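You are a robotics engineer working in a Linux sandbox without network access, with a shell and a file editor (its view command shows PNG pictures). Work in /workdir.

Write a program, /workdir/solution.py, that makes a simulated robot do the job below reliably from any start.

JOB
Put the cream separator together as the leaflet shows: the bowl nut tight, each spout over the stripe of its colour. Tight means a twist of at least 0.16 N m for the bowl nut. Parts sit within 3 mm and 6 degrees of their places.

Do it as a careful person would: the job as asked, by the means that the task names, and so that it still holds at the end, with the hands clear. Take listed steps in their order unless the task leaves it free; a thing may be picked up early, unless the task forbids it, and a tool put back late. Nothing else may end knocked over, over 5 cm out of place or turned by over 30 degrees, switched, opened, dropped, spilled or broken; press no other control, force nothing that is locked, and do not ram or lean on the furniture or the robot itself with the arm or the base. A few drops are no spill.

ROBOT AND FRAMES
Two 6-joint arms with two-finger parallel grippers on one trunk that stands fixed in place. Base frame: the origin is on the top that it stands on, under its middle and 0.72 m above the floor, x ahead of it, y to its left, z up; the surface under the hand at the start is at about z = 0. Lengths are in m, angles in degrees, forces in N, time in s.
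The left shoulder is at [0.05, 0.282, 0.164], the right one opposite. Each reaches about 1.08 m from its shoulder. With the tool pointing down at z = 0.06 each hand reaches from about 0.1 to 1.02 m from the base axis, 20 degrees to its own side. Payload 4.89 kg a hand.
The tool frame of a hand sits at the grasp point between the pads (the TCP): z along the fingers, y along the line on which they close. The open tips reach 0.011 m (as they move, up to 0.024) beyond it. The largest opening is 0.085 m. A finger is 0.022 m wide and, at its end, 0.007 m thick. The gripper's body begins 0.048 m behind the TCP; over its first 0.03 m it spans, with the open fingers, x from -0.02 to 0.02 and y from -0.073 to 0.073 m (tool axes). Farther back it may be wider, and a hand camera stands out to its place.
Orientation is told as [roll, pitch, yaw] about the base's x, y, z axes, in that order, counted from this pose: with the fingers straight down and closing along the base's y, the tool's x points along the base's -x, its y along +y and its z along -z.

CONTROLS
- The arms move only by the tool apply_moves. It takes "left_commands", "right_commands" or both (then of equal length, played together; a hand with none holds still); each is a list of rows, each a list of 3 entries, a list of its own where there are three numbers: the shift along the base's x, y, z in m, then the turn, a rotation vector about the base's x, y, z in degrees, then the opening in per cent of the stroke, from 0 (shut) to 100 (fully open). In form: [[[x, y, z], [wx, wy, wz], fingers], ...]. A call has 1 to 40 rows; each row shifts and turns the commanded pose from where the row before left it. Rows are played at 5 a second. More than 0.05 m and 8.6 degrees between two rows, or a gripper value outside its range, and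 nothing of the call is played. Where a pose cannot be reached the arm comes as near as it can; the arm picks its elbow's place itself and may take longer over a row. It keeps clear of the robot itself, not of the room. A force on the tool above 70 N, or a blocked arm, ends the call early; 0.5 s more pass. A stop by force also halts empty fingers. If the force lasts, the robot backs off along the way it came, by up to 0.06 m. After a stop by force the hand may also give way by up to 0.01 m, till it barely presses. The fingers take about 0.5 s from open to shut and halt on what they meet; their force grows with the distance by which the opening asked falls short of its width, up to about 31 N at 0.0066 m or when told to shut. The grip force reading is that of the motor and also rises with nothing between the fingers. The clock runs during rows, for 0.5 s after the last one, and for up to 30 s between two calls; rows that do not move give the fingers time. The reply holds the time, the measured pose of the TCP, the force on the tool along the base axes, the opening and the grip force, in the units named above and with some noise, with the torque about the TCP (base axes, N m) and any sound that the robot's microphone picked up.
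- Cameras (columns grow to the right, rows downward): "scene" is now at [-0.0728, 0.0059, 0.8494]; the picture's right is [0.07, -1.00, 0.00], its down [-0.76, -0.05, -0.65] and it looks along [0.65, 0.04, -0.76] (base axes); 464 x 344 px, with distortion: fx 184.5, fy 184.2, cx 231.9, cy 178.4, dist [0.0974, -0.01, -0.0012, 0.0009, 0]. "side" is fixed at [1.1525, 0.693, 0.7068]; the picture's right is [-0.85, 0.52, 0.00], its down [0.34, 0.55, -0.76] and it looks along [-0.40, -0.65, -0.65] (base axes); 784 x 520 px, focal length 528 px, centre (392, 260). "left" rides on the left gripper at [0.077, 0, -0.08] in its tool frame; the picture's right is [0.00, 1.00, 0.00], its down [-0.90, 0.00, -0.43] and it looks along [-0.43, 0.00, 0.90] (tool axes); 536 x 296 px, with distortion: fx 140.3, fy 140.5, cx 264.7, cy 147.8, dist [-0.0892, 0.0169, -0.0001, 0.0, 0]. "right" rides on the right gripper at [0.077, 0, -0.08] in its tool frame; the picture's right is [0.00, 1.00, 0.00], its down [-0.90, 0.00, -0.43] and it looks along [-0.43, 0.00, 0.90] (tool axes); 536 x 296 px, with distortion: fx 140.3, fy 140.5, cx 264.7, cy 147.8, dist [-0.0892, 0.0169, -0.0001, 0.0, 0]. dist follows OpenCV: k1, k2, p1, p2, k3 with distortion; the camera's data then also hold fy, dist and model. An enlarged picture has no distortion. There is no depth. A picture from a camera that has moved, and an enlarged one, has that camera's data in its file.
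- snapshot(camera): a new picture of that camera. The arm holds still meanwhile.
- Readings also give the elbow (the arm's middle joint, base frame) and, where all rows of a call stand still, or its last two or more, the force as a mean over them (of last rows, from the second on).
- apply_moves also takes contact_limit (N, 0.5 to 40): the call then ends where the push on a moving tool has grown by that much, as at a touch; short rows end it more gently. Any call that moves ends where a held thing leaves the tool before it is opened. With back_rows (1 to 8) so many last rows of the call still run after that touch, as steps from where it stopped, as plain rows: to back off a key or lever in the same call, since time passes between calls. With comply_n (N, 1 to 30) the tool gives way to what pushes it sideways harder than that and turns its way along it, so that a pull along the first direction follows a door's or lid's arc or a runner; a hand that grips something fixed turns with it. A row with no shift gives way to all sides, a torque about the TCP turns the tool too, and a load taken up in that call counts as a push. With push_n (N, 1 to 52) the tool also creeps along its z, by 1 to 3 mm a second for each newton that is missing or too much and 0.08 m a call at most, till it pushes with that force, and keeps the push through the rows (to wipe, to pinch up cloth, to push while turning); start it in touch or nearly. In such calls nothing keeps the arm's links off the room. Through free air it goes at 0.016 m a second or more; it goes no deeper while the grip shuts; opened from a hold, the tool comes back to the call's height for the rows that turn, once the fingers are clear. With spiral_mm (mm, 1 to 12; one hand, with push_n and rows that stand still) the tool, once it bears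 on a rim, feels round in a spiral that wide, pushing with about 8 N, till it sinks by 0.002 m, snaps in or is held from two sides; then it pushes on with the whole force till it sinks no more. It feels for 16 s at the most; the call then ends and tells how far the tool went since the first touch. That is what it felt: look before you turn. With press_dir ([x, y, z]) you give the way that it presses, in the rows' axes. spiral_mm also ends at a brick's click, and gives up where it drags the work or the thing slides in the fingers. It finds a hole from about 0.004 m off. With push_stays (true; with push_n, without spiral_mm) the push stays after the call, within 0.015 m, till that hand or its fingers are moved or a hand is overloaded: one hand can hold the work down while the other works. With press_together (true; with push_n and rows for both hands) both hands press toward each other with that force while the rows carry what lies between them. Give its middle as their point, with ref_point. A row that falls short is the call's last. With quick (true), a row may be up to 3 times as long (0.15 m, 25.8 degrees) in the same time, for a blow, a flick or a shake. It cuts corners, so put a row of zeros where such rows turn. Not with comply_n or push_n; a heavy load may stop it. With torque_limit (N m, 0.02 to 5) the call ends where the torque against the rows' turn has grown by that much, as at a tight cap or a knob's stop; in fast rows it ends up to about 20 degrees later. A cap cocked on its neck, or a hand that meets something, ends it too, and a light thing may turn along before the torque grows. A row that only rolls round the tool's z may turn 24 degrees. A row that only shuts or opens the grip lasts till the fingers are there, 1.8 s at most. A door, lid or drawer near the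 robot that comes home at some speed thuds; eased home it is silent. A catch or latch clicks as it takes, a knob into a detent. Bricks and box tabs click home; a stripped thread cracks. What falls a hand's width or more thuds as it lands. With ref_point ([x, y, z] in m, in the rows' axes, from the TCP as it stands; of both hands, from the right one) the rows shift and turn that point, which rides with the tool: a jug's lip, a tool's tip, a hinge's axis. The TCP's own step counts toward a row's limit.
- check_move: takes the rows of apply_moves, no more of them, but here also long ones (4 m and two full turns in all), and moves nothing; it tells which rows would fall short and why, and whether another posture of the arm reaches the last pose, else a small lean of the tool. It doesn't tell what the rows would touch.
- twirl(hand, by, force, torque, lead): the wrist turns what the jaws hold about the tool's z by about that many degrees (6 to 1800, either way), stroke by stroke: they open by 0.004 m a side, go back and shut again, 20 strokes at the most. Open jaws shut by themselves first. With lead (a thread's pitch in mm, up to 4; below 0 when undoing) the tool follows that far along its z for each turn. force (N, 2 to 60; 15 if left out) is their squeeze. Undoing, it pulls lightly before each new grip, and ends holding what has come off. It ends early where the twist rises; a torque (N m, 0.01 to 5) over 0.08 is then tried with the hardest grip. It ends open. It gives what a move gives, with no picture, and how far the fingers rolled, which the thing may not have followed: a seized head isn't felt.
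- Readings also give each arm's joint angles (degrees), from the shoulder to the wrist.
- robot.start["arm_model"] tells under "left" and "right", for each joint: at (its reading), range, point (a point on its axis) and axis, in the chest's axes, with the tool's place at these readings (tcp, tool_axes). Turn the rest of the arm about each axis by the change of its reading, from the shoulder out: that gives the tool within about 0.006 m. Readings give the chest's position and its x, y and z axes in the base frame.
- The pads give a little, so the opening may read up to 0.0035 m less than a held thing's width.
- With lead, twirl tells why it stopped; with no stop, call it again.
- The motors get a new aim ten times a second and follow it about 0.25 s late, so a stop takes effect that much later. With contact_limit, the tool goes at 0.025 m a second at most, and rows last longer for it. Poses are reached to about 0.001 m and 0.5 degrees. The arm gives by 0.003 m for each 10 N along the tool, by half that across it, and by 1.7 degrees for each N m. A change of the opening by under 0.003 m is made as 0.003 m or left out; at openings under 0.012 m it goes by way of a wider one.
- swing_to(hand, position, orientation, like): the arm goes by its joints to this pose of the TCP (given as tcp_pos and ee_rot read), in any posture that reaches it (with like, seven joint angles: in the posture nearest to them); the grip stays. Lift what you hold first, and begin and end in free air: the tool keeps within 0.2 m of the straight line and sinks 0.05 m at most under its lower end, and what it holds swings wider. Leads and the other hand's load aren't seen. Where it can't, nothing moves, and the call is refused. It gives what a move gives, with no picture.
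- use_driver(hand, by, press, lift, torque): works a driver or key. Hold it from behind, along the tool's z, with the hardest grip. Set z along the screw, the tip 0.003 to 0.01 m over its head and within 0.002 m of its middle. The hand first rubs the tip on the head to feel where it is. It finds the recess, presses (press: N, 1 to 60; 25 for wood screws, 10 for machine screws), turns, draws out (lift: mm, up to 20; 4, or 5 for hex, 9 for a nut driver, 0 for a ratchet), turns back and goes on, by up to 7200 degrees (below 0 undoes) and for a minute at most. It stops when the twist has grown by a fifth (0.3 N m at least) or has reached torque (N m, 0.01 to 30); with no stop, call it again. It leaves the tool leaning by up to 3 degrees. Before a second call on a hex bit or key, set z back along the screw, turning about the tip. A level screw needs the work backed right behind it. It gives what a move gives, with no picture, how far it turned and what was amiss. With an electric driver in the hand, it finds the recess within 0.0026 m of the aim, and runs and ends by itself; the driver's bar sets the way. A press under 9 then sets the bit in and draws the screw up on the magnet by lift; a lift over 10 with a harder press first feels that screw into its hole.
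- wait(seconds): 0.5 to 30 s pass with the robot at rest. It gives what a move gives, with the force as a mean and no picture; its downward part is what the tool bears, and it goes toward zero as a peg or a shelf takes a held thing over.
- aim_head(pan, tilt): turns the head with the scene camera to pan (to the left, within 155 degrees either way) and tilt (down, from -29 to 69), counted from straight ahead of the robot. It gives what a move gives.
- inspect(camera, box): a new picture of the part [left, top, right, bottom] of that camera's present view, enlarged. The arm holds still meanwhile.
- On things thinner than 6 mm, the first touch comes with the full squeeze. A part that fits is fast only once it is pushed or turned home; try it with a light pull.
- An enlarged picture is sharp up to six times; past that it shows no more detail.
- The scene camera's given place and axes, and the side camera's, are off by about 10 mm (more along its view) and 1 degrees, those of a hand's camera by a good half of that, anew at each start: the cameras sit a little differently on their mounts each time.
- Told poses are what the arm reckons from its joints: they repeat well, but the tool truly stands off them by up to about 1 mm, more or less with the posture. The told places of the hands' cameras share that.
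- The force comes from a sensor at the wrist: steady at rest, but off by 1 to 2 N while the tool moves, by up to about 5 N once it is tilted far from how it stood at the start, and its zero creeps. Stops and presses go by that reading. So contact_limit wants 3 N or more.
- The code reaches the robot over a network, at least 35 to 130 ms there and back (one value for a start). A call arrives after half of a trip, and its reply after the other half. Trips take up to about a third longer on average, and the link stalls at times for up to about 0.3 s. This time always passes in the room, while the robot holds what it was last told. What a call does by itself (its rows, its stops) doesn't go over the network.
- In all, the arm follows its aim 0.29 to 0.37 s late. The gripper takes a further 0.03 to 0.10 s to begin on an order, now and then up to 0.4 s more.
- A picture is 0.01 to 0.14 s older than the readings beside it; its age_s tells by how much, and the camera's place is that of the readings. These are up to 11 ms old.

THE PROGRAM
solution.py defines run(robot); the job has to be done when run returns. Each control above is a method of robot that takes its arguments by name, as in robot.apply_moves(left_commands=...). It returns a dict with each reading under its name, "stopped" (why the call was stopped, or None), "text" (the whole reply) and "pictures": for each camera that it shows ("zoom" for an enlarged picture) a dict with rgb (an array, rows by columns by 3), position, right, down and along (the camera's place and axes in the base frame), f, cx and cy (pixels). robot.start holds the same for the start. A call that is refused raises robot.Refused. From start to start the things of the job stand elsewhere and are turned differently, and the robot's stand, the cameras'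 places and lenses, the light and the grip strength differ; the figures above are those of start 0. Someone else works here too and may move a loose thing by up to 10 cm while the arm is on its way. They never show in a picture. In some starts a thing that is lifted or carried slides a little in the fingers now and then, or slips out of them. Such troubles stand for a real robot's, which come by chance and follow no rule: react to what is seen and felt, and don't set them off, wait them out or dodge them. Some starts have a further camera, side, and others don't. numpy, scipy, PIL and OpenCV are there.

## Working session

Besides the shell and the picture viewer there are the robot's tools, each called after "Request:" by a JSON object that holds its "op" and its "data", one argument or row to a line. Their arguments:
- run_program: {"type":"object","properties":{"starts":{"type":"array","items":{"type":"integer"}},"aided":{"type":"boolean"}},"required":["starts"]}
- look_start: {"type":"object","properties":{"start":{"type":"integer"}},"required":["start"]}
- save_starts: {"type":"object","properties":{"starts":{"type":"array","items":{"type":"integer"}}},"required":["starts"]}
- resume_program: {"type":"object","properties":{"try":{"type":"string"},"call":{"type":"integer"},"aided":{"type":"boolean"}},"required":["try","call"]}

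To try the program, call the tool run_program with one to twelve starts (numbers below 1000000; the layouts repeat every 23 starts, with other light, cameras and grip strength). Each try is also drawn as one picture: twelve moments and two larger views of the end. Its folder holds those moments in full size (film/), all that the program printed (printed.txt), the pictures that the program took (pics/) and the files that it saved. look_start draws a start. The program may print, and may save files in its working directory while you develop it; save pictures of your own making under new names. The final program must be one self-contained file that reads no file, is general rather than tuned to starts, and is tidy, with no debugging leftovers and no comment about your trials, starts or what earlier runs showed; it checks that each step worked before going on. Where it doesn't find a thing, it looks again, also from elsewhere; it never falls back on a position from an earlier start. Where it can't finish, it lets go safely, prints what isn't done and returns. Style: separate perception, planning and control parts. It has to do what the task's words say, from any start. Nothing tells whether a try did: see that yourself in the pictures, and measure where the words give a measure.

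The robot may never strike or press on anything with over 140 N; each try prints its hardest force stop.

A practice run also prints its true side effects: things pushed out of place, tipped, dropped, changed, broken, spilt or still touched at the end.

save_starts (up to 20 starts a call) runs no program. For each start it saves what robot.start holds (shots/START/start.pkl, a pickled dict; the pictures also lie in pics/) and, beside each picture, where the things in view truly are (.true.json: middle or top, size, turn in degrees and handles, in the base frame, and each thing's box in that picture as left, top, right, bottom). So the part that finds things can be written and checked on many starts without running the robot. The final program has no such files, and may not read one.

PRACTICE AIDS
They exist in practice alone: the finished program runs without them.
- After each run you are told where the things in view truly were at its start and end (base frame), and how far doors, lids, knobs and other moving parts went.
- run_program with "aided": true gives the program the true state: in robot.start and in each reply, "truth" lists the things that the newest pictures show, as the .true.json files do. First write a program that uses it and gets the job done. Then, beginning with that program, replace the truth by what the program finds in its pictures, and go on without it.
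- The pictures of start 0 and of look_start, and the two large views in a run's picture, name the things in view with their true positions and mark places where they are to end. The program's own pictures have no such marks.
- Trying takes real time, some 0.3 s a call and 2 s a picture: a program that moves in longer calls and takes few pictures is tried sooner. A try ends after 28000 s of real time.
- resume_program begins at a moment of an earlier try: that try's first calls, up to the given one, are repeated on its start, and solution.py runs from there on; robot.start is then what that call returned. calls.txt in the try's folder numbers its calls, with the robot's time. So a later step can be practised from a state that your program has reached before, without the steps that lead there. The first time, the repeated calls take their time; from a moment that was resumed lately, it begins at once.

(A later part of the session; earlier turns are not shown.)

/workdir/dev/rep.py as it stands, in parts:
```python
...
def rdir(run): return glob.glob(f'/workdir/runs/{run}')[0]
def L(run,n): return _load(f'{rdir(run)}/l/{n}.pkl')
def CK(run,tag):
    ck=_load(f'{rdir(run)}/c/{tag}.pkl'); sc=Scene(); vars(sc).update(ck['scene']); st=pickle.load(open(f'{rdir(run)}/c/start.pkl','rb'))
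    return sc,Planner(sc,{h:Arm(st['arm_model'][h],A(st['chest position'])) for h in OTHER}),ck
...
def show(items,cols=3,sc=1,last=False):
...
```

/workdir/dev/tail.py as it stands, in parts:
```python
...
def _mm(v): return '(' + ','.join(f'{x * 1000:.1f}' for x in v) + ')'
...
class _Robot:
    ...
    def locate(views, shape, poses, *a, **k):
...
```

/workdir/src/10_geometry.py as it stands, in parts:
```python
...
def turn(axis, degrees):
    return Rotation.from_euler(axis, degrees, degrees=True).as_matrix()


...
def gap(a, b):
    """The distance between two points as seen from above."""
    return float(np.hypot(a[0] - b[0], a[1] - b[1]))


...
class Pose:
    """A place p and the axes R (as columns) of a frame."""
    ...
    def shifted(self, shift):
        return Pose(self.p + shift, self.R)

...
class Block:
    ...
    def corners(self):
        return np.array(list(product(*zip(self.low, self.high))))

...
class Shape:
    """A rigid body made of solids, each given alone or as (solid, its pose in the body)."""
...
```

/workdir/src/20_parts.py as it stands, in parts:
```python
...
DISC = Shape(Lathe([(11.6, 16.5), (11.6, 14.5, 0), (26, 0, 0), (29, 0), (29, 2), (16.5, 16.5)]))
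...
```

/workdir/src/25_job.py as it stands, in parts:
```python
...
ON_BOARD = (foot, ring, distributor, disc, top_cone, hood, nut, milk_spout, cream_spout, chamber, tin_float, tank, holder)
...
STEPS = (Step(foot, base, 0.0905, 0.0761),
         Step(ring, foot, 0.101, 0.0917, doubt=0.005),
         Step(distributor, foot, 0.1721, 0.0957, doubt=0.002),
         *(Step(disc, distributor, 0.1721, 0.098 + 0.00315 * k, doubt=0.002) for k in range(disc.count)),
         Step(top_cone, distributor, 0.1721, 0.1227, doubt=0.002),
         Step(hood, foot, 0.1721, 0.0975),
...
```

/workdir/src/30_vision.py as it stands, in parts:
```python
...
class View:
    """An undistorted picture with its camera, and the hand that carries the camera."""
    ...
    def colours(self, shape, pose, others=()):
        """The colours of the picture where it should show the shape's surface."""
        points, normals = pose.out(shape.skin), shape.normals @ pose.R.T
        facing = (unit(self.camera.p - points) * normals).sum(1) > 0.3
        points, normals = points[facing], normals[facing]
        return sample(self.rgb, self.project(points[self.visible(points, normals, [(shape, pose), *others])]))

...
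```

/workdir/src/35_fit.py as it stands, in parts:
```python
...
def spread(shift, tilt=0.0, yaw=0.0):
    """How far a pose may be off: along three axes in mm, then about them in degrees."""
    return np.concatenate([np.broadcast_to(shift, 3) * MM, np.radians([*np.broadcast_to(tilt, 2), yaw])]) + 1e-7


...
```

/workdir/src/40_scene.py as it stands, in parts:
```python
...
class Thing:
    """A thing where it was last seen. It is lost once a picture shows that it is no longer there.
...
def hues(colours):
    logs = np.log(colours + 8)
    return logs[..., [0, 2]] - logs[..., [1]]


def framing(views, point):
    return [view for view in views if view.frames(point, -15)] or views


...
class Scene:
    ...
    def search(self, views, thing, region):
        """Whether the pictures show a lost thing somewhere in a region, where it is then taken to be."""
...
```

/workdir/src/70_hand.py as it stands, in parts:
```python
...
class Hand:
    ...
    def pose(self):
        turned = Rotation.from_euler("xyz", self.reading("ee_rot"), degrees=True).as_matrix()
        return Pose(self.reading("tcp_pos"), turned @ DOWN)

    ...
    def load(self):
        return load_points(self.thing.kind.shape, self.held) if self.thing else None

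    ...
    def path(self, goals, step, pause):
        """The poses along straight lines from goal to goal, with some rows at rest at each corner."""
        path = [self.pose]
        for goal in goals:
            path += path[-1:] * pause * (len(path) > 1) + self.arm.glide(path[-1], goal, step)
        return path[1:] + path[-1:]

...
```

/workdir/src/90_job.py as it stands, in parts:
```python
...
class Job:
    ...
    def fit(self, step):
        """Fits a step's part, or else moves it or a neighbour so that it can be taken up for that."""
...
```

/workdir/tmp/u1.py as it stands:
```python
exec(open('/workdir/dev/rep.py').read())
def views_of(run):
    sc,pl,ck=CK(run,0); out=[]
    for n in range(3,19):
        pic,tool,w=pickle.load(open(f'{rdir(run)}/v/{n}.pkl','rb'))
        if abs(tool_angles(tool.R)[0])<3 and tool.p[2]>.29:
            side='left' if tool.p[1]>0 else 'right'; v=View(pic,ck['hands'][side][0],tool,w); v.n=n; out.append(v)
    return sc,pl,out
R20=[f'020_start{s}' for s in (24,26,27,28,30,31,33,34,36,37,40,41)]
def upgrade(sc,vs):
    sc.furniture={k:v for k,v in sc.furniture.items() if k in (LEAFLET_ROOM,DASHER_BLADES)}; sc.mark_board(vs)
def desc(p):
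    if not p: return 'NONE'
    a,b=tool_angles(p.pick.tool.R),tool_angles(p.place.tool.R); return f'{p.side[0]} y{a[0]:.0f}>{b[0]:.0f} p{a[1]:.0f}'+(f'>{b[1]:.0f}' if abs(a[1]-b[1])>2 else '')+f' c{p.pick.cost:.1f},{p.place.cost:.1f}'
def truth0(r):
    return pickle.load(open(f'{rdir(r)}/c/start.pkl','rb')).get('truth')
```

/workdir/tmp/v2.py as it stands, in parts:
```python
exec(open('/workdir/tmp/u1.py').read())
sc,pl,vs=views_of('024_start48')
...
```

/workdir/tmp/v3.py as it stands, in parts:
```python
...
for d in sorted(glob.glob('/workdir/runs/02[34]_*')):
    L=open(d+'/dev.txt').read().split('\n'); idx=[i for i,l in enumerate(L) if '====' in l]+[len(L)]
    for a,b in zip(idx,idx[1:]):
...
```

View /workdir/tmp/a.png

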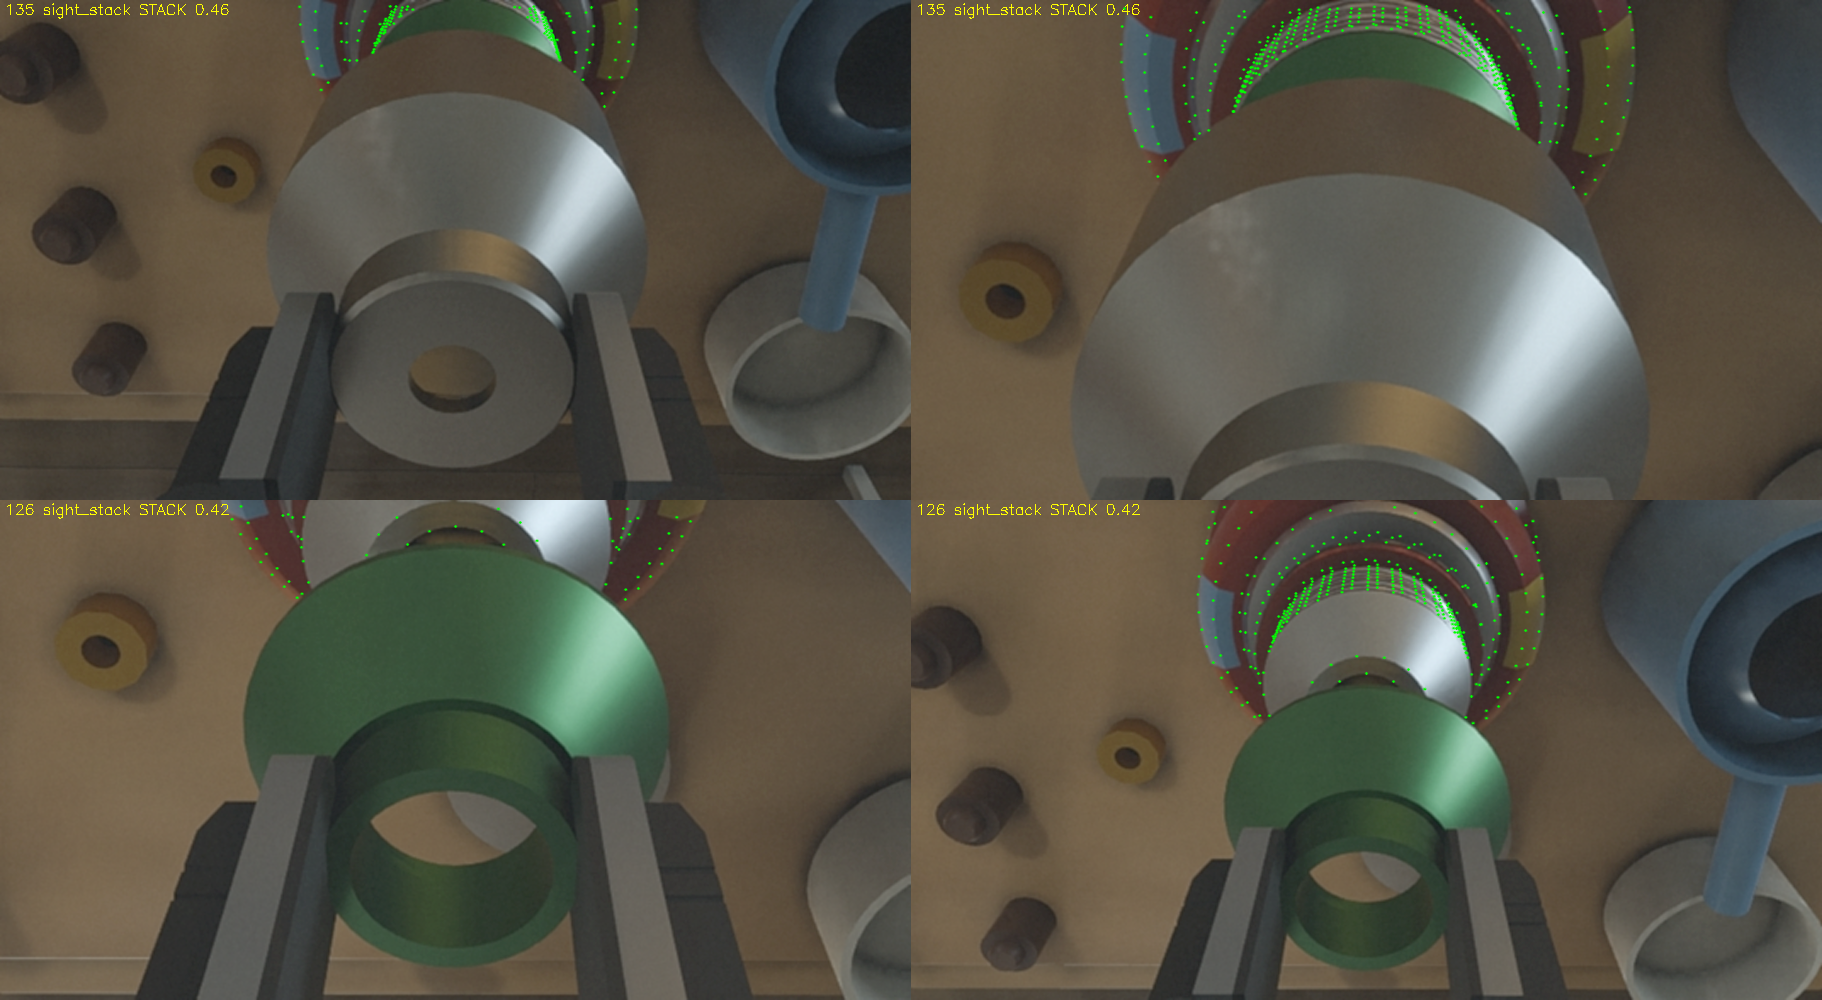

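```bash
cd /workdir && cat > tmp/v4.py <<'E'
exec(open('/workdir/tmp/u1.py').read())
import re
for s in sys.argv[1:]:
    run=f'024_start{s}'; tag=None; rows={}
    b0=CK(run,0)[0].stack[0].pose.p
    for l in open(rdir(run)+'/dev.txt'):
        if '====' in l: tag=l.split()[3]; first=True
        m=re.search(r'L(\d+) sight_stack',l)
        if m and first and tag in ('1','2','3','5','8','10','11','12','13'):
            first=False
            who,views,shape,poses,a,k,f=L(run,int(m[1]))
            isd=[abs(p[0].corners.max(0)-DISC.pieces[0][0].corners.max(0)).max()<1e-9 for p in shape.pieces]
            hid=[d and i+1<len(isd) for i,d in enumerate(isd)]
            keep=Shape(*[p for p,h in zip(shape.pieces,hid) if not h],spacing=.02)
            occ=[(DISC,poses[0]*p[1]) for p,h in zip(shape.pieces,hid) if h]
            g=locate(views,keep,poses,a[0],a[1],list(a[2])+occ,a[3])
            rows[tag]=(f,g)
    print(s,'old',' '.join(f'{t}:{_mm(f.pose.p-b0)}{f.support:.2f}'.replace('0.','.') for t,(f,g) in rows.items()))
    print(s,'new',' '.join(f'{t}:{_mm(g.pose.p-b0)}{g.support:.2f}'.replace('0.','.') for t,(f,g) in rows.items()))
E
python3 tmp/v4.py 61 50 39 49 59
```

```text
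61 old 1:(.2,-.0,-.2).66 2:(-.2,-.3,-.7).61 3:(-.0,-.0,-.4).55 5:(-.1,-.6,-.7).53 8:(-.1,-.2,-.7).54 10:(-1.7,-.1,-.5).55 11:(-2.4,-.6,.2).42 12:(-2.5,-.5,.7).46 13:(.2,.4,-.7).66
61 new 1:(.2,-.0,-.2).66 2:(-.2,-.3,-.7).61 3:(-.0,-.0,-.4).55 5:(.1,-.6,-.8).56 8:(.1,-.3,-.8).56 10:(-1.5,-.0,-.6).48 11:(-.6,-.6,-1.2).43 12:(-.3,-.3,-.8).50 13:(.2,.4,-.7).66
50 old 1:(-.5,-.9,-1.3).42 2:(-.1,.4,-.7).45 3:(-.2,.1,-.1).51 5:(-.4,-.0,-.3).46 8:(-1.3,.8,-.2).43 10:(-2.0,1.2,-.2).47 11:(-2.6,.2,1.4).36 12:(-1.4,.2,-.8).42 13:(1.2,.5,-.7).77
50 new 1:(-.5,-.9,-1.3).42 2:(-.1,.4,-.7).45 3:(-.2,.1,-.1).51 5:(-.2,-.1,-.4).46 8:(-.8,.3,-.7).51 10:(-1.5,1.1,-.5).47 11:(-.6,.2,.6).39 12:(-.8,.4,-1.0).44 13:(1.2,.5,-.7).77
39 old 1:(.4,-.3,.4).59 2:(-.5,.1,-.0).56 3:(-.1,.0,-.0).58 5:(-.5,.2,-.3).57 8:(-1.3,-.3,-.2).46 10:(-.9,-.3,-.5).59 11:(-.8,-.1,-.4).50 12:(-1.1,.1,.2).52 13:(-.8,-.7,-.8).78
39 new 1:(.4,-.3,.4).59 2:(-.5,.1,-.0).56 3:(-.1,.0,-.0).58 5:(-.4,.2,-.4).55 8:(-1.1,-.4,-.9).42 10:(-1.2,-.3,-.4).56 11:(-.3,.0,-.5).55 12:(-.7,.0,-.7).55 13:(-.8,-.7,-.8).78
49 old 1:(-.2,-.3,-.5).58 2:(-.1,-.5,-.8).54 3:(.0,-.2,-.4).55 5:(.1,-.5,-.3).59 8:(-.3,-.2,-.2).56 10:(-.7,-.4,-.4).47 11:(-.3,-.3,-.6).51 12:(-.5,-.3,-.2).47 13:(-.4,-.3,-.8).74
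49 new 1:(-.2,-.3,-.5).58 2:(-.1,-.5,-.8).54 3:(.0,-.2,-.4).55 5:(.1,-.5,-.3).56 8:(-.1,-.3,-.3).56 10:(-.0,-.3,-.9).53 11:(-.1,-.3,-.9).57 12:(-.1,-.2,-.5).57 13:(-.4,-.3,-.8).74
59 old 1:(-.2,1.0,-.3).70 2:(-.4,.2,-.5).60 3:(-.3,.1,-.3).52 5:(-.5,-.0,-.4).61 8:(-.8,-.1,-.5).56 10:(-.7,-.1,-.6).53 11:(-1.2,-.5,-.3).53 12:(-1.3,-.4,-.4).54 13:(-.1,-.5,-.8).66
59 new 1:(-.2,1.0,-.3).70 2:(-.4,.2,-.5).60 3:(-.3,.1,-.3).52 5:(-.7,-.0,-.5).59 8:(-.5,-.1,-.7).57 10:(-.5,-.0,-.7).59 11:(-.3,-.2,-.7).55 12:(-1.7,-.5,-.7).52 13:(-.1,-.5,-.8).66
```

```bash
cd /workdir && cat > tmp/v5.py <<'E'
exec(open('/workdir/tmp/u1.py').read())
import re,collections
res=collections.defaultdict(list)
for run in sys.argv[1:]:
    tag=None; cur=None; o=[]
    for l in open(rdir(run)+'/dev.txt'):
        if '====' in l: tag=l.split()[3]; cur=None
        if tag not in ('15','16','17','18','19'): continue
        m=re.search(r'L(\d+) sight_stack',l)
        if m and not cur:
            who,views,shape,poses,a,k,f=L(run,int(m[1])); st=STEPS[int(tag)]; sc=CK(run,tag)[0]
            onto=[t for t in sc.stack if t.kind is st.onto][0]; off=poses[0].p-sc.stack[0].pose.p
            others=list(a[2])+[(t.kind.shape,t.pose.shifted(off)) for t in sc.stack if t is not onto]
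            g=locate(views,onto.kind.body,[onto.pose.shifted(off)],a[0],a[1],others,a[3])
            cur=(f.pose.p-poses[0].p+onto.pose.p+off,g.pose.p,g.support,g.count)
        m=re.search(r'L(\d+) take_seat \S+ s(\S+)',l)
        if m and cur and float(m[2])>.5:
            p=L(run,int(m[1]))[-1].pose.p; res[tag].append((gap(p,cur[0]),gap(p,cur[1]))); o.append(f'{tag}: {_mm((p-cur[0])[:2])} {_mm((p-cur[1])[:2])} s{cur[2]:.2f} n{cur[3]}'); cur=None
    print(run[-2:],' | '.join(o))
for t,v in res.items(): print(t,np.round(np.median(v,0)*1e3,2),np.round(np.max(v,0)*1e3,2))
E
python3 tmp/v5.py 024_start{54,61,50,39,49,56,57,47} 023_start{60,63,64,51,38,42}; python3 dev/sum.py '023*' chamber | grep -B1 '\^.*\^' | cut -c1-420
```

```text
54 15: (-0.6,0.2) (-0.4,-3.5) s0.71 n267 | 16: (1.0,-0.7) (2.9,-2.7) s0.74 n248 | 17: (-0.2,1.2) (-0.3,1.3) s0.82 n728 | 18: (0.5,0.7) (0.3,0.7) s0.77 n599 | 19: (0.0,-0.3) (-0.3,-0.1) s0.51 n863
61 15: (0.0,-0.8) (-0.2,-0.8) s0.81 n482 | 16: (-0.7,0.3) (-0.7,0.4) s0.86 n470 | 17: (0.2,0.1) (0.2,0.1) s0.84 n872 | 18: (-0.6,1.1) (-0.6,1.1) s0.84 n640 | 19: (-0.0,-0.4) (-0.0,-0.4) s0.66 n843
50 15: (0.3,0.8) (0.2,0.8) s0.76 n297 | 16: (-0.3,0.1) (-1.4,0.6) s0.56 n212 | 17: (0.3,-0.0) (0.3,-0.1) s0.90 n891 | 18: (0.1,0.3) (0.2,0.2) s0.91 n682 | 19: (0.6,4.1) (0.6,4.1) s0.40 n750
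39 15: (0.8,0.6) (1.1,0.3) s0.80 n565 | 16: (-0.3,0.2) (-0.4,0.1) s0.87 n425 | 17: (0.1,0.1) (0.1,0.1) s0.88 n824 | 18: (0.4,0.0) (0.3,0.1) s0.87 n664 | 19: (-0.5,0.5) (-0.5,0.5) s0.65 n895
49 15: (0.1,-0.2) (-0.3,0.1) s0.73 n378 | 16: (-0.7,0.3) (-0.8,0.2) s0.69 n250 | 17: (0.1,0.0) (0.2,-0.0) s0.89 n912 | 18: (0.3,-0.0) (0.3,-0.1) s0.89 n628 | 19: (0.4,0.3) (0.4,0.3) s0.64 n881
56 15: (-0.9,-0.0) (-1.4,-3.6) s0.73 n206 | 16: (-0.3,0.0) (1.5,-0.8) s0.70 n264 | 17: (0.4,-0.5) (0.3,-0.5) s0.85 n871 | 18: (0.2,-0.2) (0.2,-0.2) s0.79 n628 | 19: (1.9,-1.2) (2.0,-0.8) s0.53 n730
57 15: (0.0,-0.3) (0.6,-0.7) s0.73 n342 | 16: (0.5,-0.0) (0.8,-0.1) s0.70 n237 | 17: (0.0,-0.5) (0.0,-0.5) s0.86 n780 | 18: (0.6,-0.1) (0.5,-0.2) s0.89 n676 | 19: (1.9,-1.3) (1.9,-1.3) s0.51 n737
47 15: (-1.0,0.0) (-1.0,0.2) s0.70 n338 | 16: (-0.8,-0.1) (-0.7,-0.0) s0.87 n526 | 17: (-0.1,-0.3) (-0.0,-0.3) s0.83 n849 | 18: (0.1,-0.6) (0.2,-0.6) s0.82 n671 | 19: (0.4,-1.0) (0.4,-1.0) s0.60 n896
60 15: (0.2,0.2) (0.0,0.1) s0.72 n709 | 16: (0.0,-0.1) (-0.4,-0.5) s0.54 n222 | 17: (0.3,0.1) (0.2,0.1) s0.80 n777 | 18: (-0.2,-0.1) (-0.2,-0.1) s0.79 n659 | 19: (0.2,-0.3) (0.2,-0.3) s0.61 n886
63 15: (0.2,0.6) (0.2,0.6) s0.73 n740 | 16: (-0.1,-0.2) (0.2,-0.2) s0.65 n220 | 17: (-0.1,-0.3) (-0.1,-0.4) s0.82 n835 | 18: (0.7,-0.1) (0.9,-0.1) s0.83 n627 | 19: (1.5,-1.3) (1.5,-1.3) s0.64 n836
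64 15: (0.3,-0.2) (0.3,-0.2) s0.81 n542 | 16: (0.4,0.4) (-0.0,0.3) s0.88 n449 | 17: (0.1,0.9) (0.1,0.9) s0.85 n775 | 18: (0.5,-0.2) (0.5,-0.1) s0.80 n572 | 19: (0.3,-1.4) (0.3,-1.4) s0.77 n334
51 15: (-0.6,-0.4) (1.1,-4.1) s0.51 n294 | 16: (0.1,-0.5) (0.4,-0.6) s0.86 n177 | 17: (-0.4,0.1) (-0.4,0.2) s0.85 n750 | 18: (0.3,-0.4) (0.3,-0.3) s0.81 n656 | 19: (0.4,0.8) (0.4,0.8) s0.55 n892
38 15: (-0.3,-0.4) (-0.2,-0.4) s0.71 n550 | 16: (0.1,0.4) (0.2,0.4) s0.76 n527 | 17: (0.2,0.1) (0.2,0.2) s0.83 n739 | 18: (0.9,0.1) (0.6,0.1) s0.84 n625 | 19: (0.0,-0.8) (0.0,-0.8) s0.55 n889
42 15: (0.3,-0.8) (0.4,-0.6) s0.64 n515 | 16: (0.3,-0.2) (-0.0,-0.3) s0.84 n425 | 17: (-0.1,0.2) (-0.1,0.2) s0.83 n763 | 18: (0.4,-0.1) (0.3,-0.0) s0.81 n653 | 19: (0.6,0.1) (0.6,0.1) s0.62 n873
15 [0.66 0.8 ] [1.05 4.29]
16 [0.46 0.69] [1.25 3.96]
17 [0.3  0.32] [1.25 1.37]
18 [0.51 0.46] [1.22 1.25]
19 [0.85 0.85] [4.19 4.19]
## 023_start56
16 float chamb  80s r -15/-20>-15 H.70(0.3,-0.4,1.8)a2.1 H.71(-0.1,-0.0,-0.3)a0.1 S.61(0.4,-0.5,-0.0) ^ H.69(-0.2,-0.1,0.4)a0.2 H.70(0.2,-0.2,-0.6)a0.1 S.53(-1.0,1.1,1.2) ^ H.71(0.3,0.1,0.3)a0.2 H.70(-0.3,0.2,0.1)a0.1 S.58(1.1,-1.3,0.0) ^ H.70(0.2,-0.2,-0.3)a0.1 H.71(-0.3,0.1,0.8)a0.1 S.39(1.9,-0.8,-0.1) ^ H.71(0.0,-0.1,-0.1)a0.2 H.72(0.2,0.3,-0.1)a0.1 S.56(-2.0,0.9,-0.3) H.71(-0.2,0.2,-0.3)a0.1 S.49(0.1,0.3,0.4) ^ =
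```

```bash
cd /workdir && python3 dev/sum.py '024*' 'stopper' | grep -v '##' | cut -c18-330; grep -n "sight_stack" runs/024_start50/dev.txt | tail -2
```

```text
2s l 91/-30>0 H.79(-0.8,0.2,-1.6)a0.3 H.80(0.2,-0.2,0.2)a0.1 S.65(0.5,-1.4,-0.3) ^ =L189 .65(-0.5,0.5,-0.0)t0.2 T(-0.4,-0.0,0.4)t0
5s r -90/-41>-60 H.72(0.8,0.5,-0.1)a0.9 H.73(0.3,0.0,0.1)a0.2 S.60(-0.1,-0.6,-0.4) ^ =L190 .62(0.4,-1.0,-0.9)t0.3 T(-0.3,0.7,1.3)t0
6s r -89/-40>-45 H.84(-0.1,0.4,-0.6)a0.6 H.85(-0.3,-0.3,-0.1)a0.1 S.64(-0.3,0.7,-1.0) ^ =L180 .69(0.4,0.3,-0.9)t0.3 T(-0.9,-0.6,1.3)t0
8s r 142/-30>75 H.72(-1.3,-0.1,-2.5)a0.6 H.74(0.1,0.3,0.2)a0.3 S.40(-1.4,-2.0,-0.2) H.73(0.1,-0.3,0.0)a0.1 S.41(3.5,-1.3,-0.6) H.69(-0.1,-0.4,-0.0)a0.2 S.37(-3.6,1.2,-0.3) ^ =L203 .57(0.8,4.3,-1.2)t0.6 T(0.6,-3.1,1.6)t0 =L204 .63(0.1,0.9,-0.8)t0.9 T(1.4,0.1,1.2)t0
2s r -90/-40>-45 H.88(-1.0,0.7,-0.4)a0.4 H.87(-0.1,-0.1,-0.1)a0.1 S.58(-2.0,-1.5,-0.5) H.88(0.4,0.0,0.0)a0.0 S.53(-0.2,0.4,-0.5) ^ =L197 .73(-0.5,0.6,-0.7)t0.7 T(1.3,-0.2,1.1)t0
1s r -90/-39>-45 H.79(0.8,0.6,0.4)a0.5 H.82(0.2,-0.2,-0.1)a0.1 S.48(-0.9,2.3,-0.9) H.81(0.2,0.0,-0.0)a0.1 S.45(-0.1,0.2,-0.8) ^ =L235 .65(0.1,-0.5,-1.6)t0.8 T(-1.0,-1.2,2.0)t0
4s r 98/-40>75 H.82(-0.2,0.1,-1.5)a0.2 H.81(-0.1,-0.0,0.3)a0.2 S.64(0.3,0.1,-0.4) ^ =L189 .71(-0.9,-0.3,-0.4)t0.6 T(0.4,0.2,0.8)t0
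3s l -12/-23>-15 ! the stopper is not where H.69(1.9,0.5,-0.8)a1.6 H.73(-0.2,0.0,0.1)a0.2 S.49(-0.4,1.2,-0.6) ^ =L212 .63(1.9,-1.2,-0.6)t0.8 T(-0.9,-1.0,1.0)t0
8s r -90/-30>-45 H.77(0.0,0.6,0.5)a0.3 H.81(-0.0,-0.4,-0.1)a0.1 S.50(-1.3,0.9,-0.7) ^ =L204 .68(1.9,-1.3,-1.2)t0.2 T(-0.5,0.1,1.6)t0
6s l -60/45>-60 H.86(1.2,0.1,-0.2)a1.0 H.86(-0.2,-0.5,0.2)a0.2 S.61(2.5,2.8,-0.5) H.81(-0.2,-0.3,0.2)a0.2 S.62(-0.0,-0.2,-0.4) ^ =L184 .67(0.5,0.4,-0.4)t0.4 T(0.1,0.0,0.8)t0
1s l -180/-40>-75 H.84(-0.6,1.0,-0.9)a0.2 H.83(-0.3,0.1,0.2)a0.1 S.66(-0.9,1.0,-0.8) ^ =L215 .66(-0.0,-0.4,-0.8)t0.6 T(1.4,0.6,1.2)t0
587: 498  875.7   L200 sight_stack STACK s0.41 n726 d(3.5,-1.3,-0.6) a0.0 tilt0.0
590: 501  877.8   L202 sight_stack STACK s0.37 n732 d(-3.6,1.2,-0.3) a0.0 tilt0.0
```

```bash
cd /workdir && python3 - <<'E'
exec(open('/workdir/tmp/u1.py').read())
show([('024_start50',200),('024_start50',202),('024_start54',234)],cols=2,sc=1.3)
E
```

```text
(no output)
```

View /workdir/tmp/a.png

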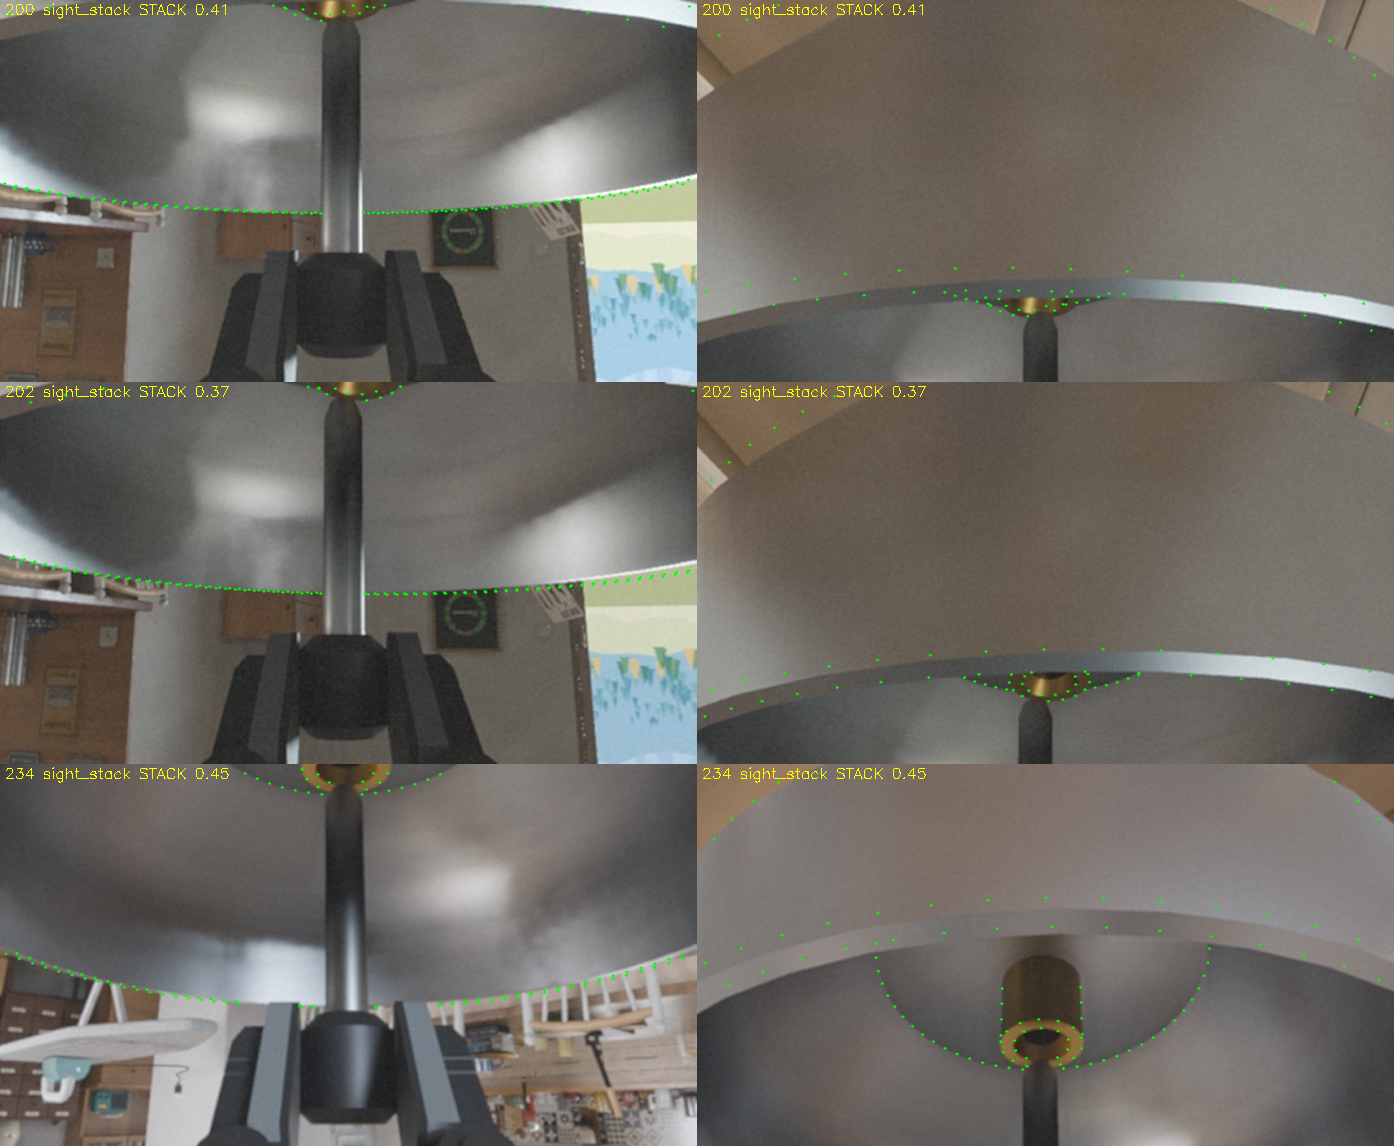

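```bash
cd /workdir && grep -h "take_seat MILK" runs/02[34]*/dev.txt | awk '{print $10,$NF}' | tr '\n' ' '; echo; grep -h "take_seat CREAM" runs/02[34]*/dev.txt | awk '{print $10}' | tr '\n' ' '; echo; awk '/==== 15 /,/==== 16 /' runs/024_start57/dev.txt | cut -c1-150 | tail -22
```

```text
tilt0.4 -89.0 tilt0.2 -90.0 tilt0.4 -90.0 tilt0.1 -90.0 tilt1.1 -90.0 tilt0.7 -90.0 tilt0.3 -92.0 tilt0.3 -92.0 tilt0.2 -90.0 tilt0.6 -90.0 tilt0.8 -89.0 tilt0.3 -90.0 tilt1.2 -89.0 tilt0.3 -89.0 tilt0.8 -89.0 tilt0.2 -89.0 tilt0.6 -89.0 tilt0.4 -87.0 tilt0.1 -87.0 tilt0.4 -92.0 
tilt0.2 tilt3.3 tilt0.5 tilt1.1 tilt0.1 tilt1.0 tilt1.1 tilt0.4 tilt0.1 tilt0.6 tilt0.3 tilt0.8 tilt0.9 tilt0.1 tilt0.2 tilt1.7 tilt0.3 tilt0.3 tilt1.0 tilt1.0 tilt0.3 
 432  836.0     l 20c (864.3,224.0,76.5) [ 59.3 -19.9   0. ] w16.3 F[0.0, -1.4, -0.6] Mz-0.05 
 433  836.0   L171 confirm CREAM_SPOUT s0.75 n394 d(0.0,-0.5,0.1) a0.0 tilt0.0 yaw89.0
 434  838.2     l 7c (864.0,223.1,56.3) [ 59.3 -19.9   0. ] w16.3 F[0.5, -0.9, -0.7] Mz-0.07 
 435  839.3     l 1 (864.0,223.1,56.3) [ 59.4 -19.9  -0. ] w4.8 F[0.2, -0.7, -0.8] Mz-0.06 
 436  841.4     l 7 (863.5,223.1,169.0) [ 59.4 -19.9  -0. ] w4.8 F[-0.2, -0.8, -2.0] Mz-0.07 
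 437  844.9     l 13 (682.3,-83.6,239.3) [ 59.8 -20.3   0. ] w4.8 F[0.0, -1.0, -2.0] Mz-0.04 
 438  844.9   L172 find_held CREAM_SPOUT s0.69 n364 d(0.6,-2.3,0.4) a4.1 tilt4.2 yaw89.7
 439  847.3     l 7c (683.5,-82.3,222.4) [ 60.6 -18.9   3.2] w4.8 F[0.0, -0.7, -1.3] Mz-0.04 
 440  847.3   L173 find_held CREAM_SPOUT s0.66 n376 d(0.7,-0.8,-0.9) a1.5 tilt2.4 yaw90.1
 441  847.3   L174 sight_stack STACK s0.70 n1277 d(0.8,0.5,-2.1) a0.0 tilt0.0
 442  849.5     l 4c (684.5,-82.4,223.1) [ 60.8 -18.9   4.3] w4.8 F[-0.1, -1.2, -1.3] Mz-0.08 
 443  849.5   L175 find_held CREAM_SPOUT s0.69 n383 d(0.5,-0.5,-1.1) a1.0 tilt2.2 yaw90.2
 444  849.5   L176 sight_stack STACK s0.68 n1356 d(0.1,0.1,-1.8) a0.0 tilt0.0
 445  851.7     l 4c (685.0,-81.9,225.9) [ 60.5 -18.4   5.7] w4.8 F[-0.1, -0.8, -1.8] Mz-0.06 
 446  851.7   L177 find_held CREAM_SPOUT s0.68 n387 d(-1.8,1.3,2.9) a2.6 tilt1.8 yaw89.7
 447  851.7   L178 sight_stack STACK s0.67 n1185 d(-0.3,-0.1,-2.0) a0.0 tilt0.0
 448  854.2     l 5c (684.8,-82.8,220.2) [ 60.8 -18.9   2.9] w4.8 F[0.1, -0.9, -1.6] Mz-0.07 
 449  855.9     l 5c (684.6,-83.0,206.6) [ 60.2 -19.2   2.8] w4.8 F[0.6, -1.6, 1.4] Mz-0.06 
 450  856.9     l 1 (684.7,-82.8,205.2) [ 60.3 -18.8   3.1] w16.0 F[0.2, -0.7, -1.0] Mz-0.06 
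 451  858.2     l 3 (685.3,-82.7,239.9) [ 60.3 -18.7   3. ] w16.0 F[0.0, -1.0, -1.4] Mz-0.08 
 452  858.2   L179 take_seat CREAM_SPOUT s0.68 n381 d(0.2,-0.3,-1.7) a1.0 tilt1.0 yaw89.0
 452  858.2 ==== 16 fitting the float chamber
```

```bash
cd /workdir && cat > tmp/v6.py <<'E'
exec(open('/workdir/tmp/u1.py').read())
runs=[os.path.basename(d) for d in sorted(glob.glob('/workdir/runs/02[034]_*')) if 'start35' not in d] if (os:=__import__('os')) else 0
def slopes_with(g,top):
    def slopes(self):
        if self._slopes is None:
            log=np.log(self.rgb+12)-g*np.log(top-self.rgb)
            grey=cv2.GaussianBlur(log.mean(2),(0,0),0.8); hs=cv2.GaussianBlur(np.diff(log,axis=2),(0,0),1.1)*1.5
            planes=np.dstack([grey,hs])
            self._slopes=[cv2.Scharr(planes,cv2.CV_32F,*way,scale=1/32) for way in ((1,0),(0,1))]
            strength=np.sqrt(sum((s**2).sum(2) for s in self._slopes)); self.noise=max(0.004,float(np.percentile(strength[::3,::3],35)))
        return self._slopes
    View.slopes=property(slopes)
out=[]
for r in runs:
    sc,pl,vs=views_of(r)
    if r=='024_start48': sc.loose.append(Thing(cream_spout,Pose((.9013,.1951,.01),turn('z',89))))
    row=dict(run=r,bright=np.mean([np.percentile(v.rgb.max(2),90) for v in vs]))
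    for g,top in ((0,280),(.5,270),(1,270)):
        slopes_with(g,top)
        for v in vs: v._slopes=None; v._fields={}
        row[g]=[fit(framing(vs,t.middle),t.kind.shape,t.pose,spread(.7),reach=.001).support for t in sc.loose]
    row['kinds']=[t.kind.name for t in sc.loose]
    row['cols']=[np.vstack([v.colours(t.kind.shape,t.pose) for v in framing(vs,t.middle)])[::3] for t in sc.loose]
    out.append(row)
    print(r,int(row['bright']),*[f'{min(row[g]):.2f}({row["kinds"][int(np.argmin(row[g]))].split()[-1][:5]})/{np.median(row[g]):.2f}' for g in (0,.5,1)],flush=True)
pickle.dump(out,open('/workdir/tmp/tone.pkl','wb'))
E
timeout 550 python3 tmp/v6.py
```

```text
020_start24 106 0.46(float)/0.68 0.46(float)/0.68 0.45(holde)/0.68
020_start26 102 0.46(holde)/0.66 0.44(holde)/0.67 0.43(holde)/0.66
020_start27 99 0.56(nut)/0.72 0.55(nut)/0.72 0.54(nut)/0.71
020_start28 104 0.44(stopp)/0.70 0.44(stopp)/0.70 0.43(stopp)/0.70
020_start30 130 0.44(disc)/0.57 0.44(distr)/0.57 0.44(distr)/0.57
020_start31 112 0.45(disc)/0.61 0.45(disc)/0.61 0.45(disc)/0.60
020_start33 175 0.54(foot)/0.74 0.53(foot)/0.74 0.52(foot)/0.74
020_start34 108 0.48(distr)/0.57 0.48(distr)/0.56 0.47(distr)/0.56
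020_start36 122 0.53(float)/0.63 0.52(float)/0.64 0.51(float)/0.64
020_start37 119 0.46(distr)/0.59 0.46(distr)/0.60 0.45(distr)/0.60
020_start40 118 0.49(float)/0.75 0.48(float)/0.75 0.48(float)/0.75
020_start41 120 0.49(holde)/0.64 0.47(holde)/0.63 0.46(holde)/0.63
023_start38 132 0.50(holde)/0.63 0.45(holde)/0.63 0.43(holde)/0.63
023_start39 123 0.54(float)/0.70 0.53(float)/0.70 0.52(holde)/0.70
023_start42 115 0.42(float)/0.63 0.40(holde)/0.63 0.38(holde)/0.63
023_start51 105 0.47(holde)/0.62 0.46(holde)/0.62 0.45(holde)/0.62
023_start53 112 0.43(chamb)/0.63 0.44(chamb)/0.63 0.44(chamb)/0.63
023_start56 105 0.51(float)/0.73 0.51(float)/0.73 0.50(float)/0.73
023_start57 99 0.47(distr)/0.71 0.46(distr)/0.71 0.46(distr)/0.71
023_start60 107 0.39(holde)/0.54 0.38(holde)/0.55 0.37(holde)/0.55
023_start63 88 0.51(holde)/0.69 0.49(holde)/0.69 0.48(holde)/0.69
023_start64 115 0.50(holde)/0.68 0.48(holde)/0.68 0.47(holde)/0.67
024_start39 124 0.54(float)/0.61 0.52(holde)/0.60 0.51(holde)/0.60
024_start47 99 0.52(holde)/0.68 0.50(holde)/0.68 0.49(holde)/0.68
024_start48 183 0.30(spout)/0.72 0.34(spout)/0.70 0.36(spout)/0.69
024_start49 138 0.58(foot)/0.76 0.58(foot)/0.76 0.57(foot)/0.75
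024_start50 113 0.38(disc)/0.52 0.38(disc)/0.51 0.38(disc)/0.51
024_start53 111 0.44(float)/0.57 0.43(float)/0.57 0.42(float)/0.58
024_start54 120 0.50(stopp)/0.62 0.50(distr)/0.62 0.49(distr)/0.62
024_start55 105 0.53(holde)/0.73 0.52(holde)/0.72 0.51(holde)/0.72
024_start56 105 0.41(holde)/0.61 0.40(holde)/0.61 0.39(holde)/0.61
024_start57 99 0.49(float)/0.72 0.49(float)/0.71 0.49(float)/0.71
024_start59 110 0.52(stopp)/0.76 0.51(stopp)/0.75 0.51(stopp)/0.76
024_start61 108 0.49(holde)/0.70 0.47(holde)/0.69 0.45(holde)/0.69
```

```bash
cd /workdir && grep -h "take_seat MILK" runs/02[34]*/dev.txt | awk '{print $11,$NF}' | tr '\n' ' '; echo; grep -h "MILK" runs/024_start59/dev.txt runs/024_start57/dev.txt | cut -c1-150; python3 - <<'E'
exec(open('/workdir/tmp/u1.py').read())
show([('024_start59',143),('024_start59',145),('024_start57',166),('024_start57',168)],cols=2,sc=1.3,last=True)
E
```

```text
yaw-89.1 -89.0 yaw-89.9 -90.0 yaw-90.2 -90.0 yaw-90.2 -90.0 yaw-90.0 -90.0 yaw-89.7 -90.0 yaw-90.1 -92.0 yaw-89.9 -92.0 yaw-89.8 -90.0 yaw-90.2 -90.0 yaw-89.6 -89.0 yaw-89.9 -90.0 yaw-88.1 -89.0 yaw-89.1 -89.0 yaw-89.5 -89.0 yaw-89.2 -89.0 yaw-90.2 -89.0 yaw-88.7 -87.0 yaw-89.7 -87.0 yaw-89.5 -92.0 
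 368  685.1   L136 confirm MILK_SPOUT s0.81 n621 d(-0.3,0.3,-0.1) a0.0 tilt0.0 yaw-0.7 | true(0.1,0.3,1.0) tilt 0 yaw 0.0
 371  690.6   L139 confirm MILK_SPOUT s0.76 n482 d(0.2,0.0,0.2) a0.0 tilt0.0 yaw-0.9 | true(-0.0,0.4,0.7) tilt 0 yaw 0.0
 376  701.3   L140 find_held MILK_SPOUT s0.75 n584 d(-1.5,0.3,-0.2) a0.5 tilt0.5 yaw-90.2 | true(2.2,0.7,0.9) tilt 0 yaw -88.0
 378  705.3   L141 find_held MILK_SPOUT s0.67 n476 d(-3.6,2.6,-5.4) a3.0 tilt2.9 yaw-89.9 | true(2.6,0.0,0.2) tilt 3 yaw -87.0
 381  707.8   L143 find_held MILK_SPOUT s0.78 n550 d(-0.2,-0.3,-0.6) a0.3 tilt0.8 yaw-90.1 | true(2.1,0.3,0.3) tilt 1 yaw -87.0
 386  713.1   L145 take_seat MILK_SPOUT s0.78 n454 d(0.6,-0.2,-1.0) a0.1 tilt0.1 yaw-89.7 | true(1.9,0.1,0.8) tilt 0 yaw -87.0
 320  584.6   L143 confirm MILK_SPOUT s0.64 n145 d(-0.1,0.2,-0.7) a0.0 tilt0.0 yaw169.4 | true(-0.7,-0.3,1.5) tilt 0 yaw 168.0
 330  606.1   L149 confirm MILK_SPOUT s0.66 n146 d(-0.5,0.1,-0.2) a0.0 tilt0.0 yaw169.3 | true(-0.4,-0.3,1.0) tilt 0 yaw 168.0
 411  794.3   L160 confirm MILK_SPOUT s0.76 n564 d(-0.7,-0.1,-0.5) a0.0 tilt0.0 yaw168.7 | true(-0.3,-0.4,1.3) tilt 0 yaw 168.0
 414  799.8   L164 confirm MILK_SPOUT s0.65 n428 d(0.1,-0.2,0.3) a0.0 tilt0.0 yaw168.8 | true(-0.4,-0.2,1.0) tilt 0 yaw 168.0
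 419  810.3   L165 find_held MILK_SPOUT s0.61 n436 d(1.9,0.1,0.1) a0.8 tilt0.8 yaw-89.8 | true(-0.1,-0.3,0.2) tilt 1 yaw -88.0
 421  814.2   L166 find_held MILK_SPOUT s0.64 n411 d(-0.3,-0.8,-0.4) a0.3 tilt0.7 yaw-88.8 | true(0.5,-0.0,0.4) tilt 1 yaw -87.0
 426  819.9   L168 take_seat MILK_SPOUT s0.72 n424 d(0.3,-0.5,-1.1) a0.4 tilt0.4 yaw-88.7 | true(0.7,0.4,0.7) tilt 0 yaw -87.0
```

View /workdir/tmp/a.png

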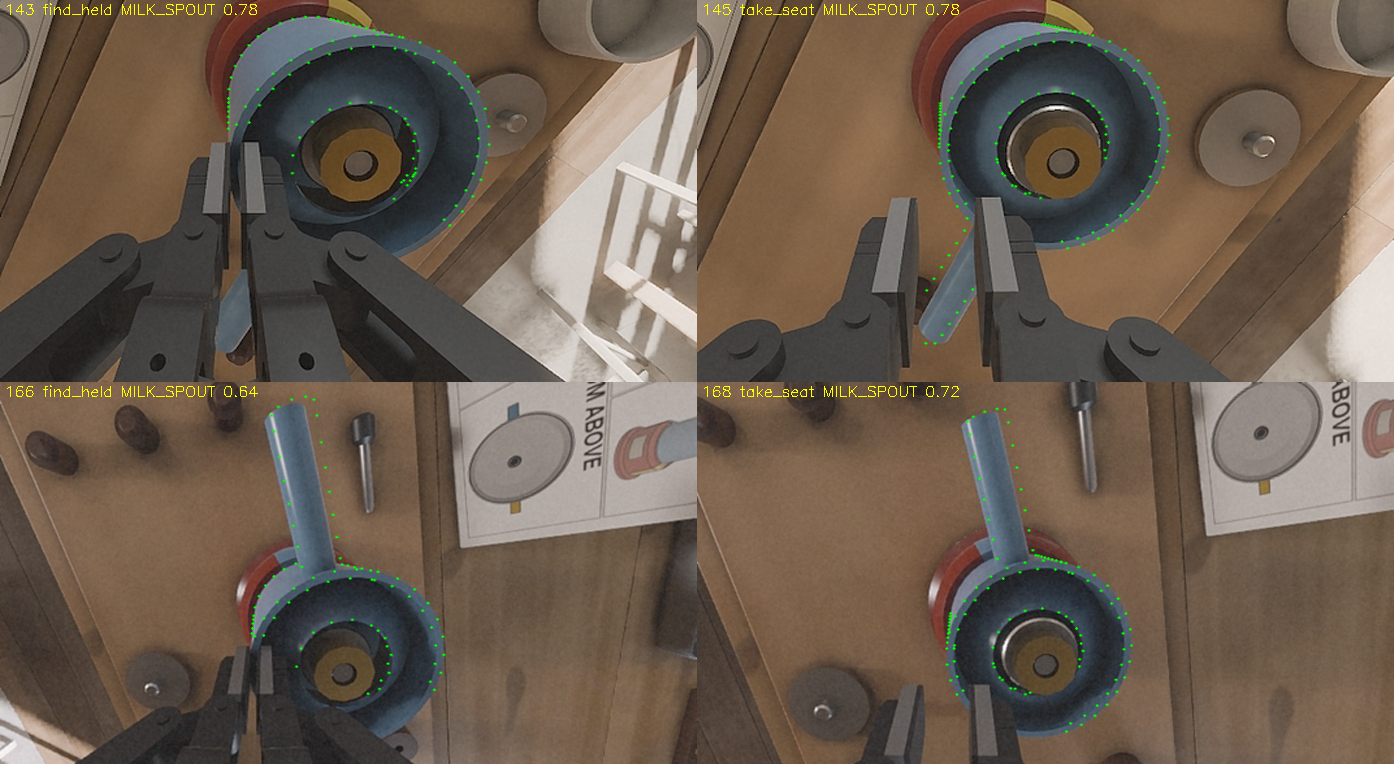

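```bash
cd /workdir && cat > tmp/v7.py <<'E'
exec(open('/workdir/tmp/u1.py').read())
import collections
out=pickle.load(open('/workdir/tmp/tone.pkl','rb')); K={k.name:k for k in (*ON_BOARD,stopper)}
def va(c): return np.median(hues(c),0)
def vb(c):
    b=c.max(1); return np.median(hues(c[b<=max(150,np.percentile(b,20))]),0)
def vc(c):
    b=c.max(1); return np.median(hues(c[b<=max(120,np.percentile(b,20))]),0)
for n,k in K.items():
    o=f'{n[:14]:14s}'
    for v in (va,vb,vc):
        H=np.array([v(c) for r in out for kk,c in zip(r['kinds'],r['cols']) if kk==n]); d=np.linalg.norm(H-k.hue,axis=1)
        o+=f' | med {np.round(np.median(H,0),2)} top {np.round(np.sort(d)[-3:],2)}'
    print(o)
E
python3 tmp/v7.py
```

```text
bowl foot      | med [ 0.08 -0.11] top [0.11 0.11 0.15] | med [ 0.08 -0.11] top [0.11 0.11 0.15] | med [ 0.08 -0.11] top [0.11 0.11 0.15]
rubber ring    | med [ 0.68 -0.22] top [0.1  0.16 0.23] | med [ 0.68 -0.22] top [0.1  0.16 0.23] | med [ 0.68 -0.22] top [0.1  0.16 0.23]
distributor    | med [ 0.34 -0.53] top [0.16 0.18 0.21] | med [ 0.34 -0.53] top [0.16 0.18 0.21] | med [ 0.34 -0.53] top [0.16 0.18 0.21]
cone disc      | med [ 0.06 -0.07] top [0.19 0.19 0.19] | med [ 0.07 -0.07] top [0.18 0.18 0.19] | med [ 0.08 -0.08] top [0.18 0.18 0.18]
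green top cone | med [-0.25 -0.34] top [0.12 0.12 0.16] | med [-0.25 -0.34] top [0.12 0.12 0.16] | med [-0.25 -0.34] top [0.12 0.12 0.16]
bowl hood      | med [ 0.09 -0.12] top [0.1  0.12 0.16] | med [ 0.09 -0.12] top [0.1  0.12 0.16] | med [ 0.1  -0.13] top [0.11 0.12 0.2 ]
bowl nut       | med [ 0.32 -0.52] top [0.14 0.18 0.19] | med [ 0.32 -0.52] top [0.14 0.18 0.19] | med [ 0.31 -0.52] top [0.14 0.17 0.19]
blue spout     | med [-0.16  0.12] top [0.1  0.11 0.13] | med [-0.16  0.12] top [0.09 0.1  0.1 ] | med [-0.16  0.11] top [0.08 0.08 0.09]
yellow spout   | med [ 0.22 -0.68] top [0.15 0.16 0.33] | med [ 0.22 -0.69] top [0.16 0.16 0.22] | med [ 0.23 -0.69] top [0.17 0.18 0.21]
float chamber  | med [ 0.05 -0.1 ] top [0.12 0.13 0.13] | med [ 0.05 -0.1 ] top [0.12 0.13 0.13] | med [ 0.06 -0.11] top [0.12 0.12 0.13]
float          | med [ 0.11 -0.13] top [0.09 0.09 0.13] | med [ 0.11 -0.13] top [0.09 0.09 0.13] | med [ 0.11 -0.13] top [0.09 0.09 0.13]
milk tank      | med [ 0.05 -0.05] top [0.08 0.1  0.1 ] | med [ 0.05 -0.05] top [0.08 0.1  0.1 ] | med [ 0.05 -0.05] top [0.08 0.1  0.1 ]
stopper's hold | med [ 0.21 -0.13] top [0.1  0.14 0.16] | med [ 0.21 -0.13] top [0.12 0.13 0.16] | med [ 0.21 -0.13] top [0.13 0.13 0.16]
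stopper        | med [ 0.06 -0.06] top [0.15 0.15 0.15] | med [ 0.06 -0.07] top [0.14 0.14 0.15] | med [ 0.06 -0.06] top [0.14 0.14 0.14]
```

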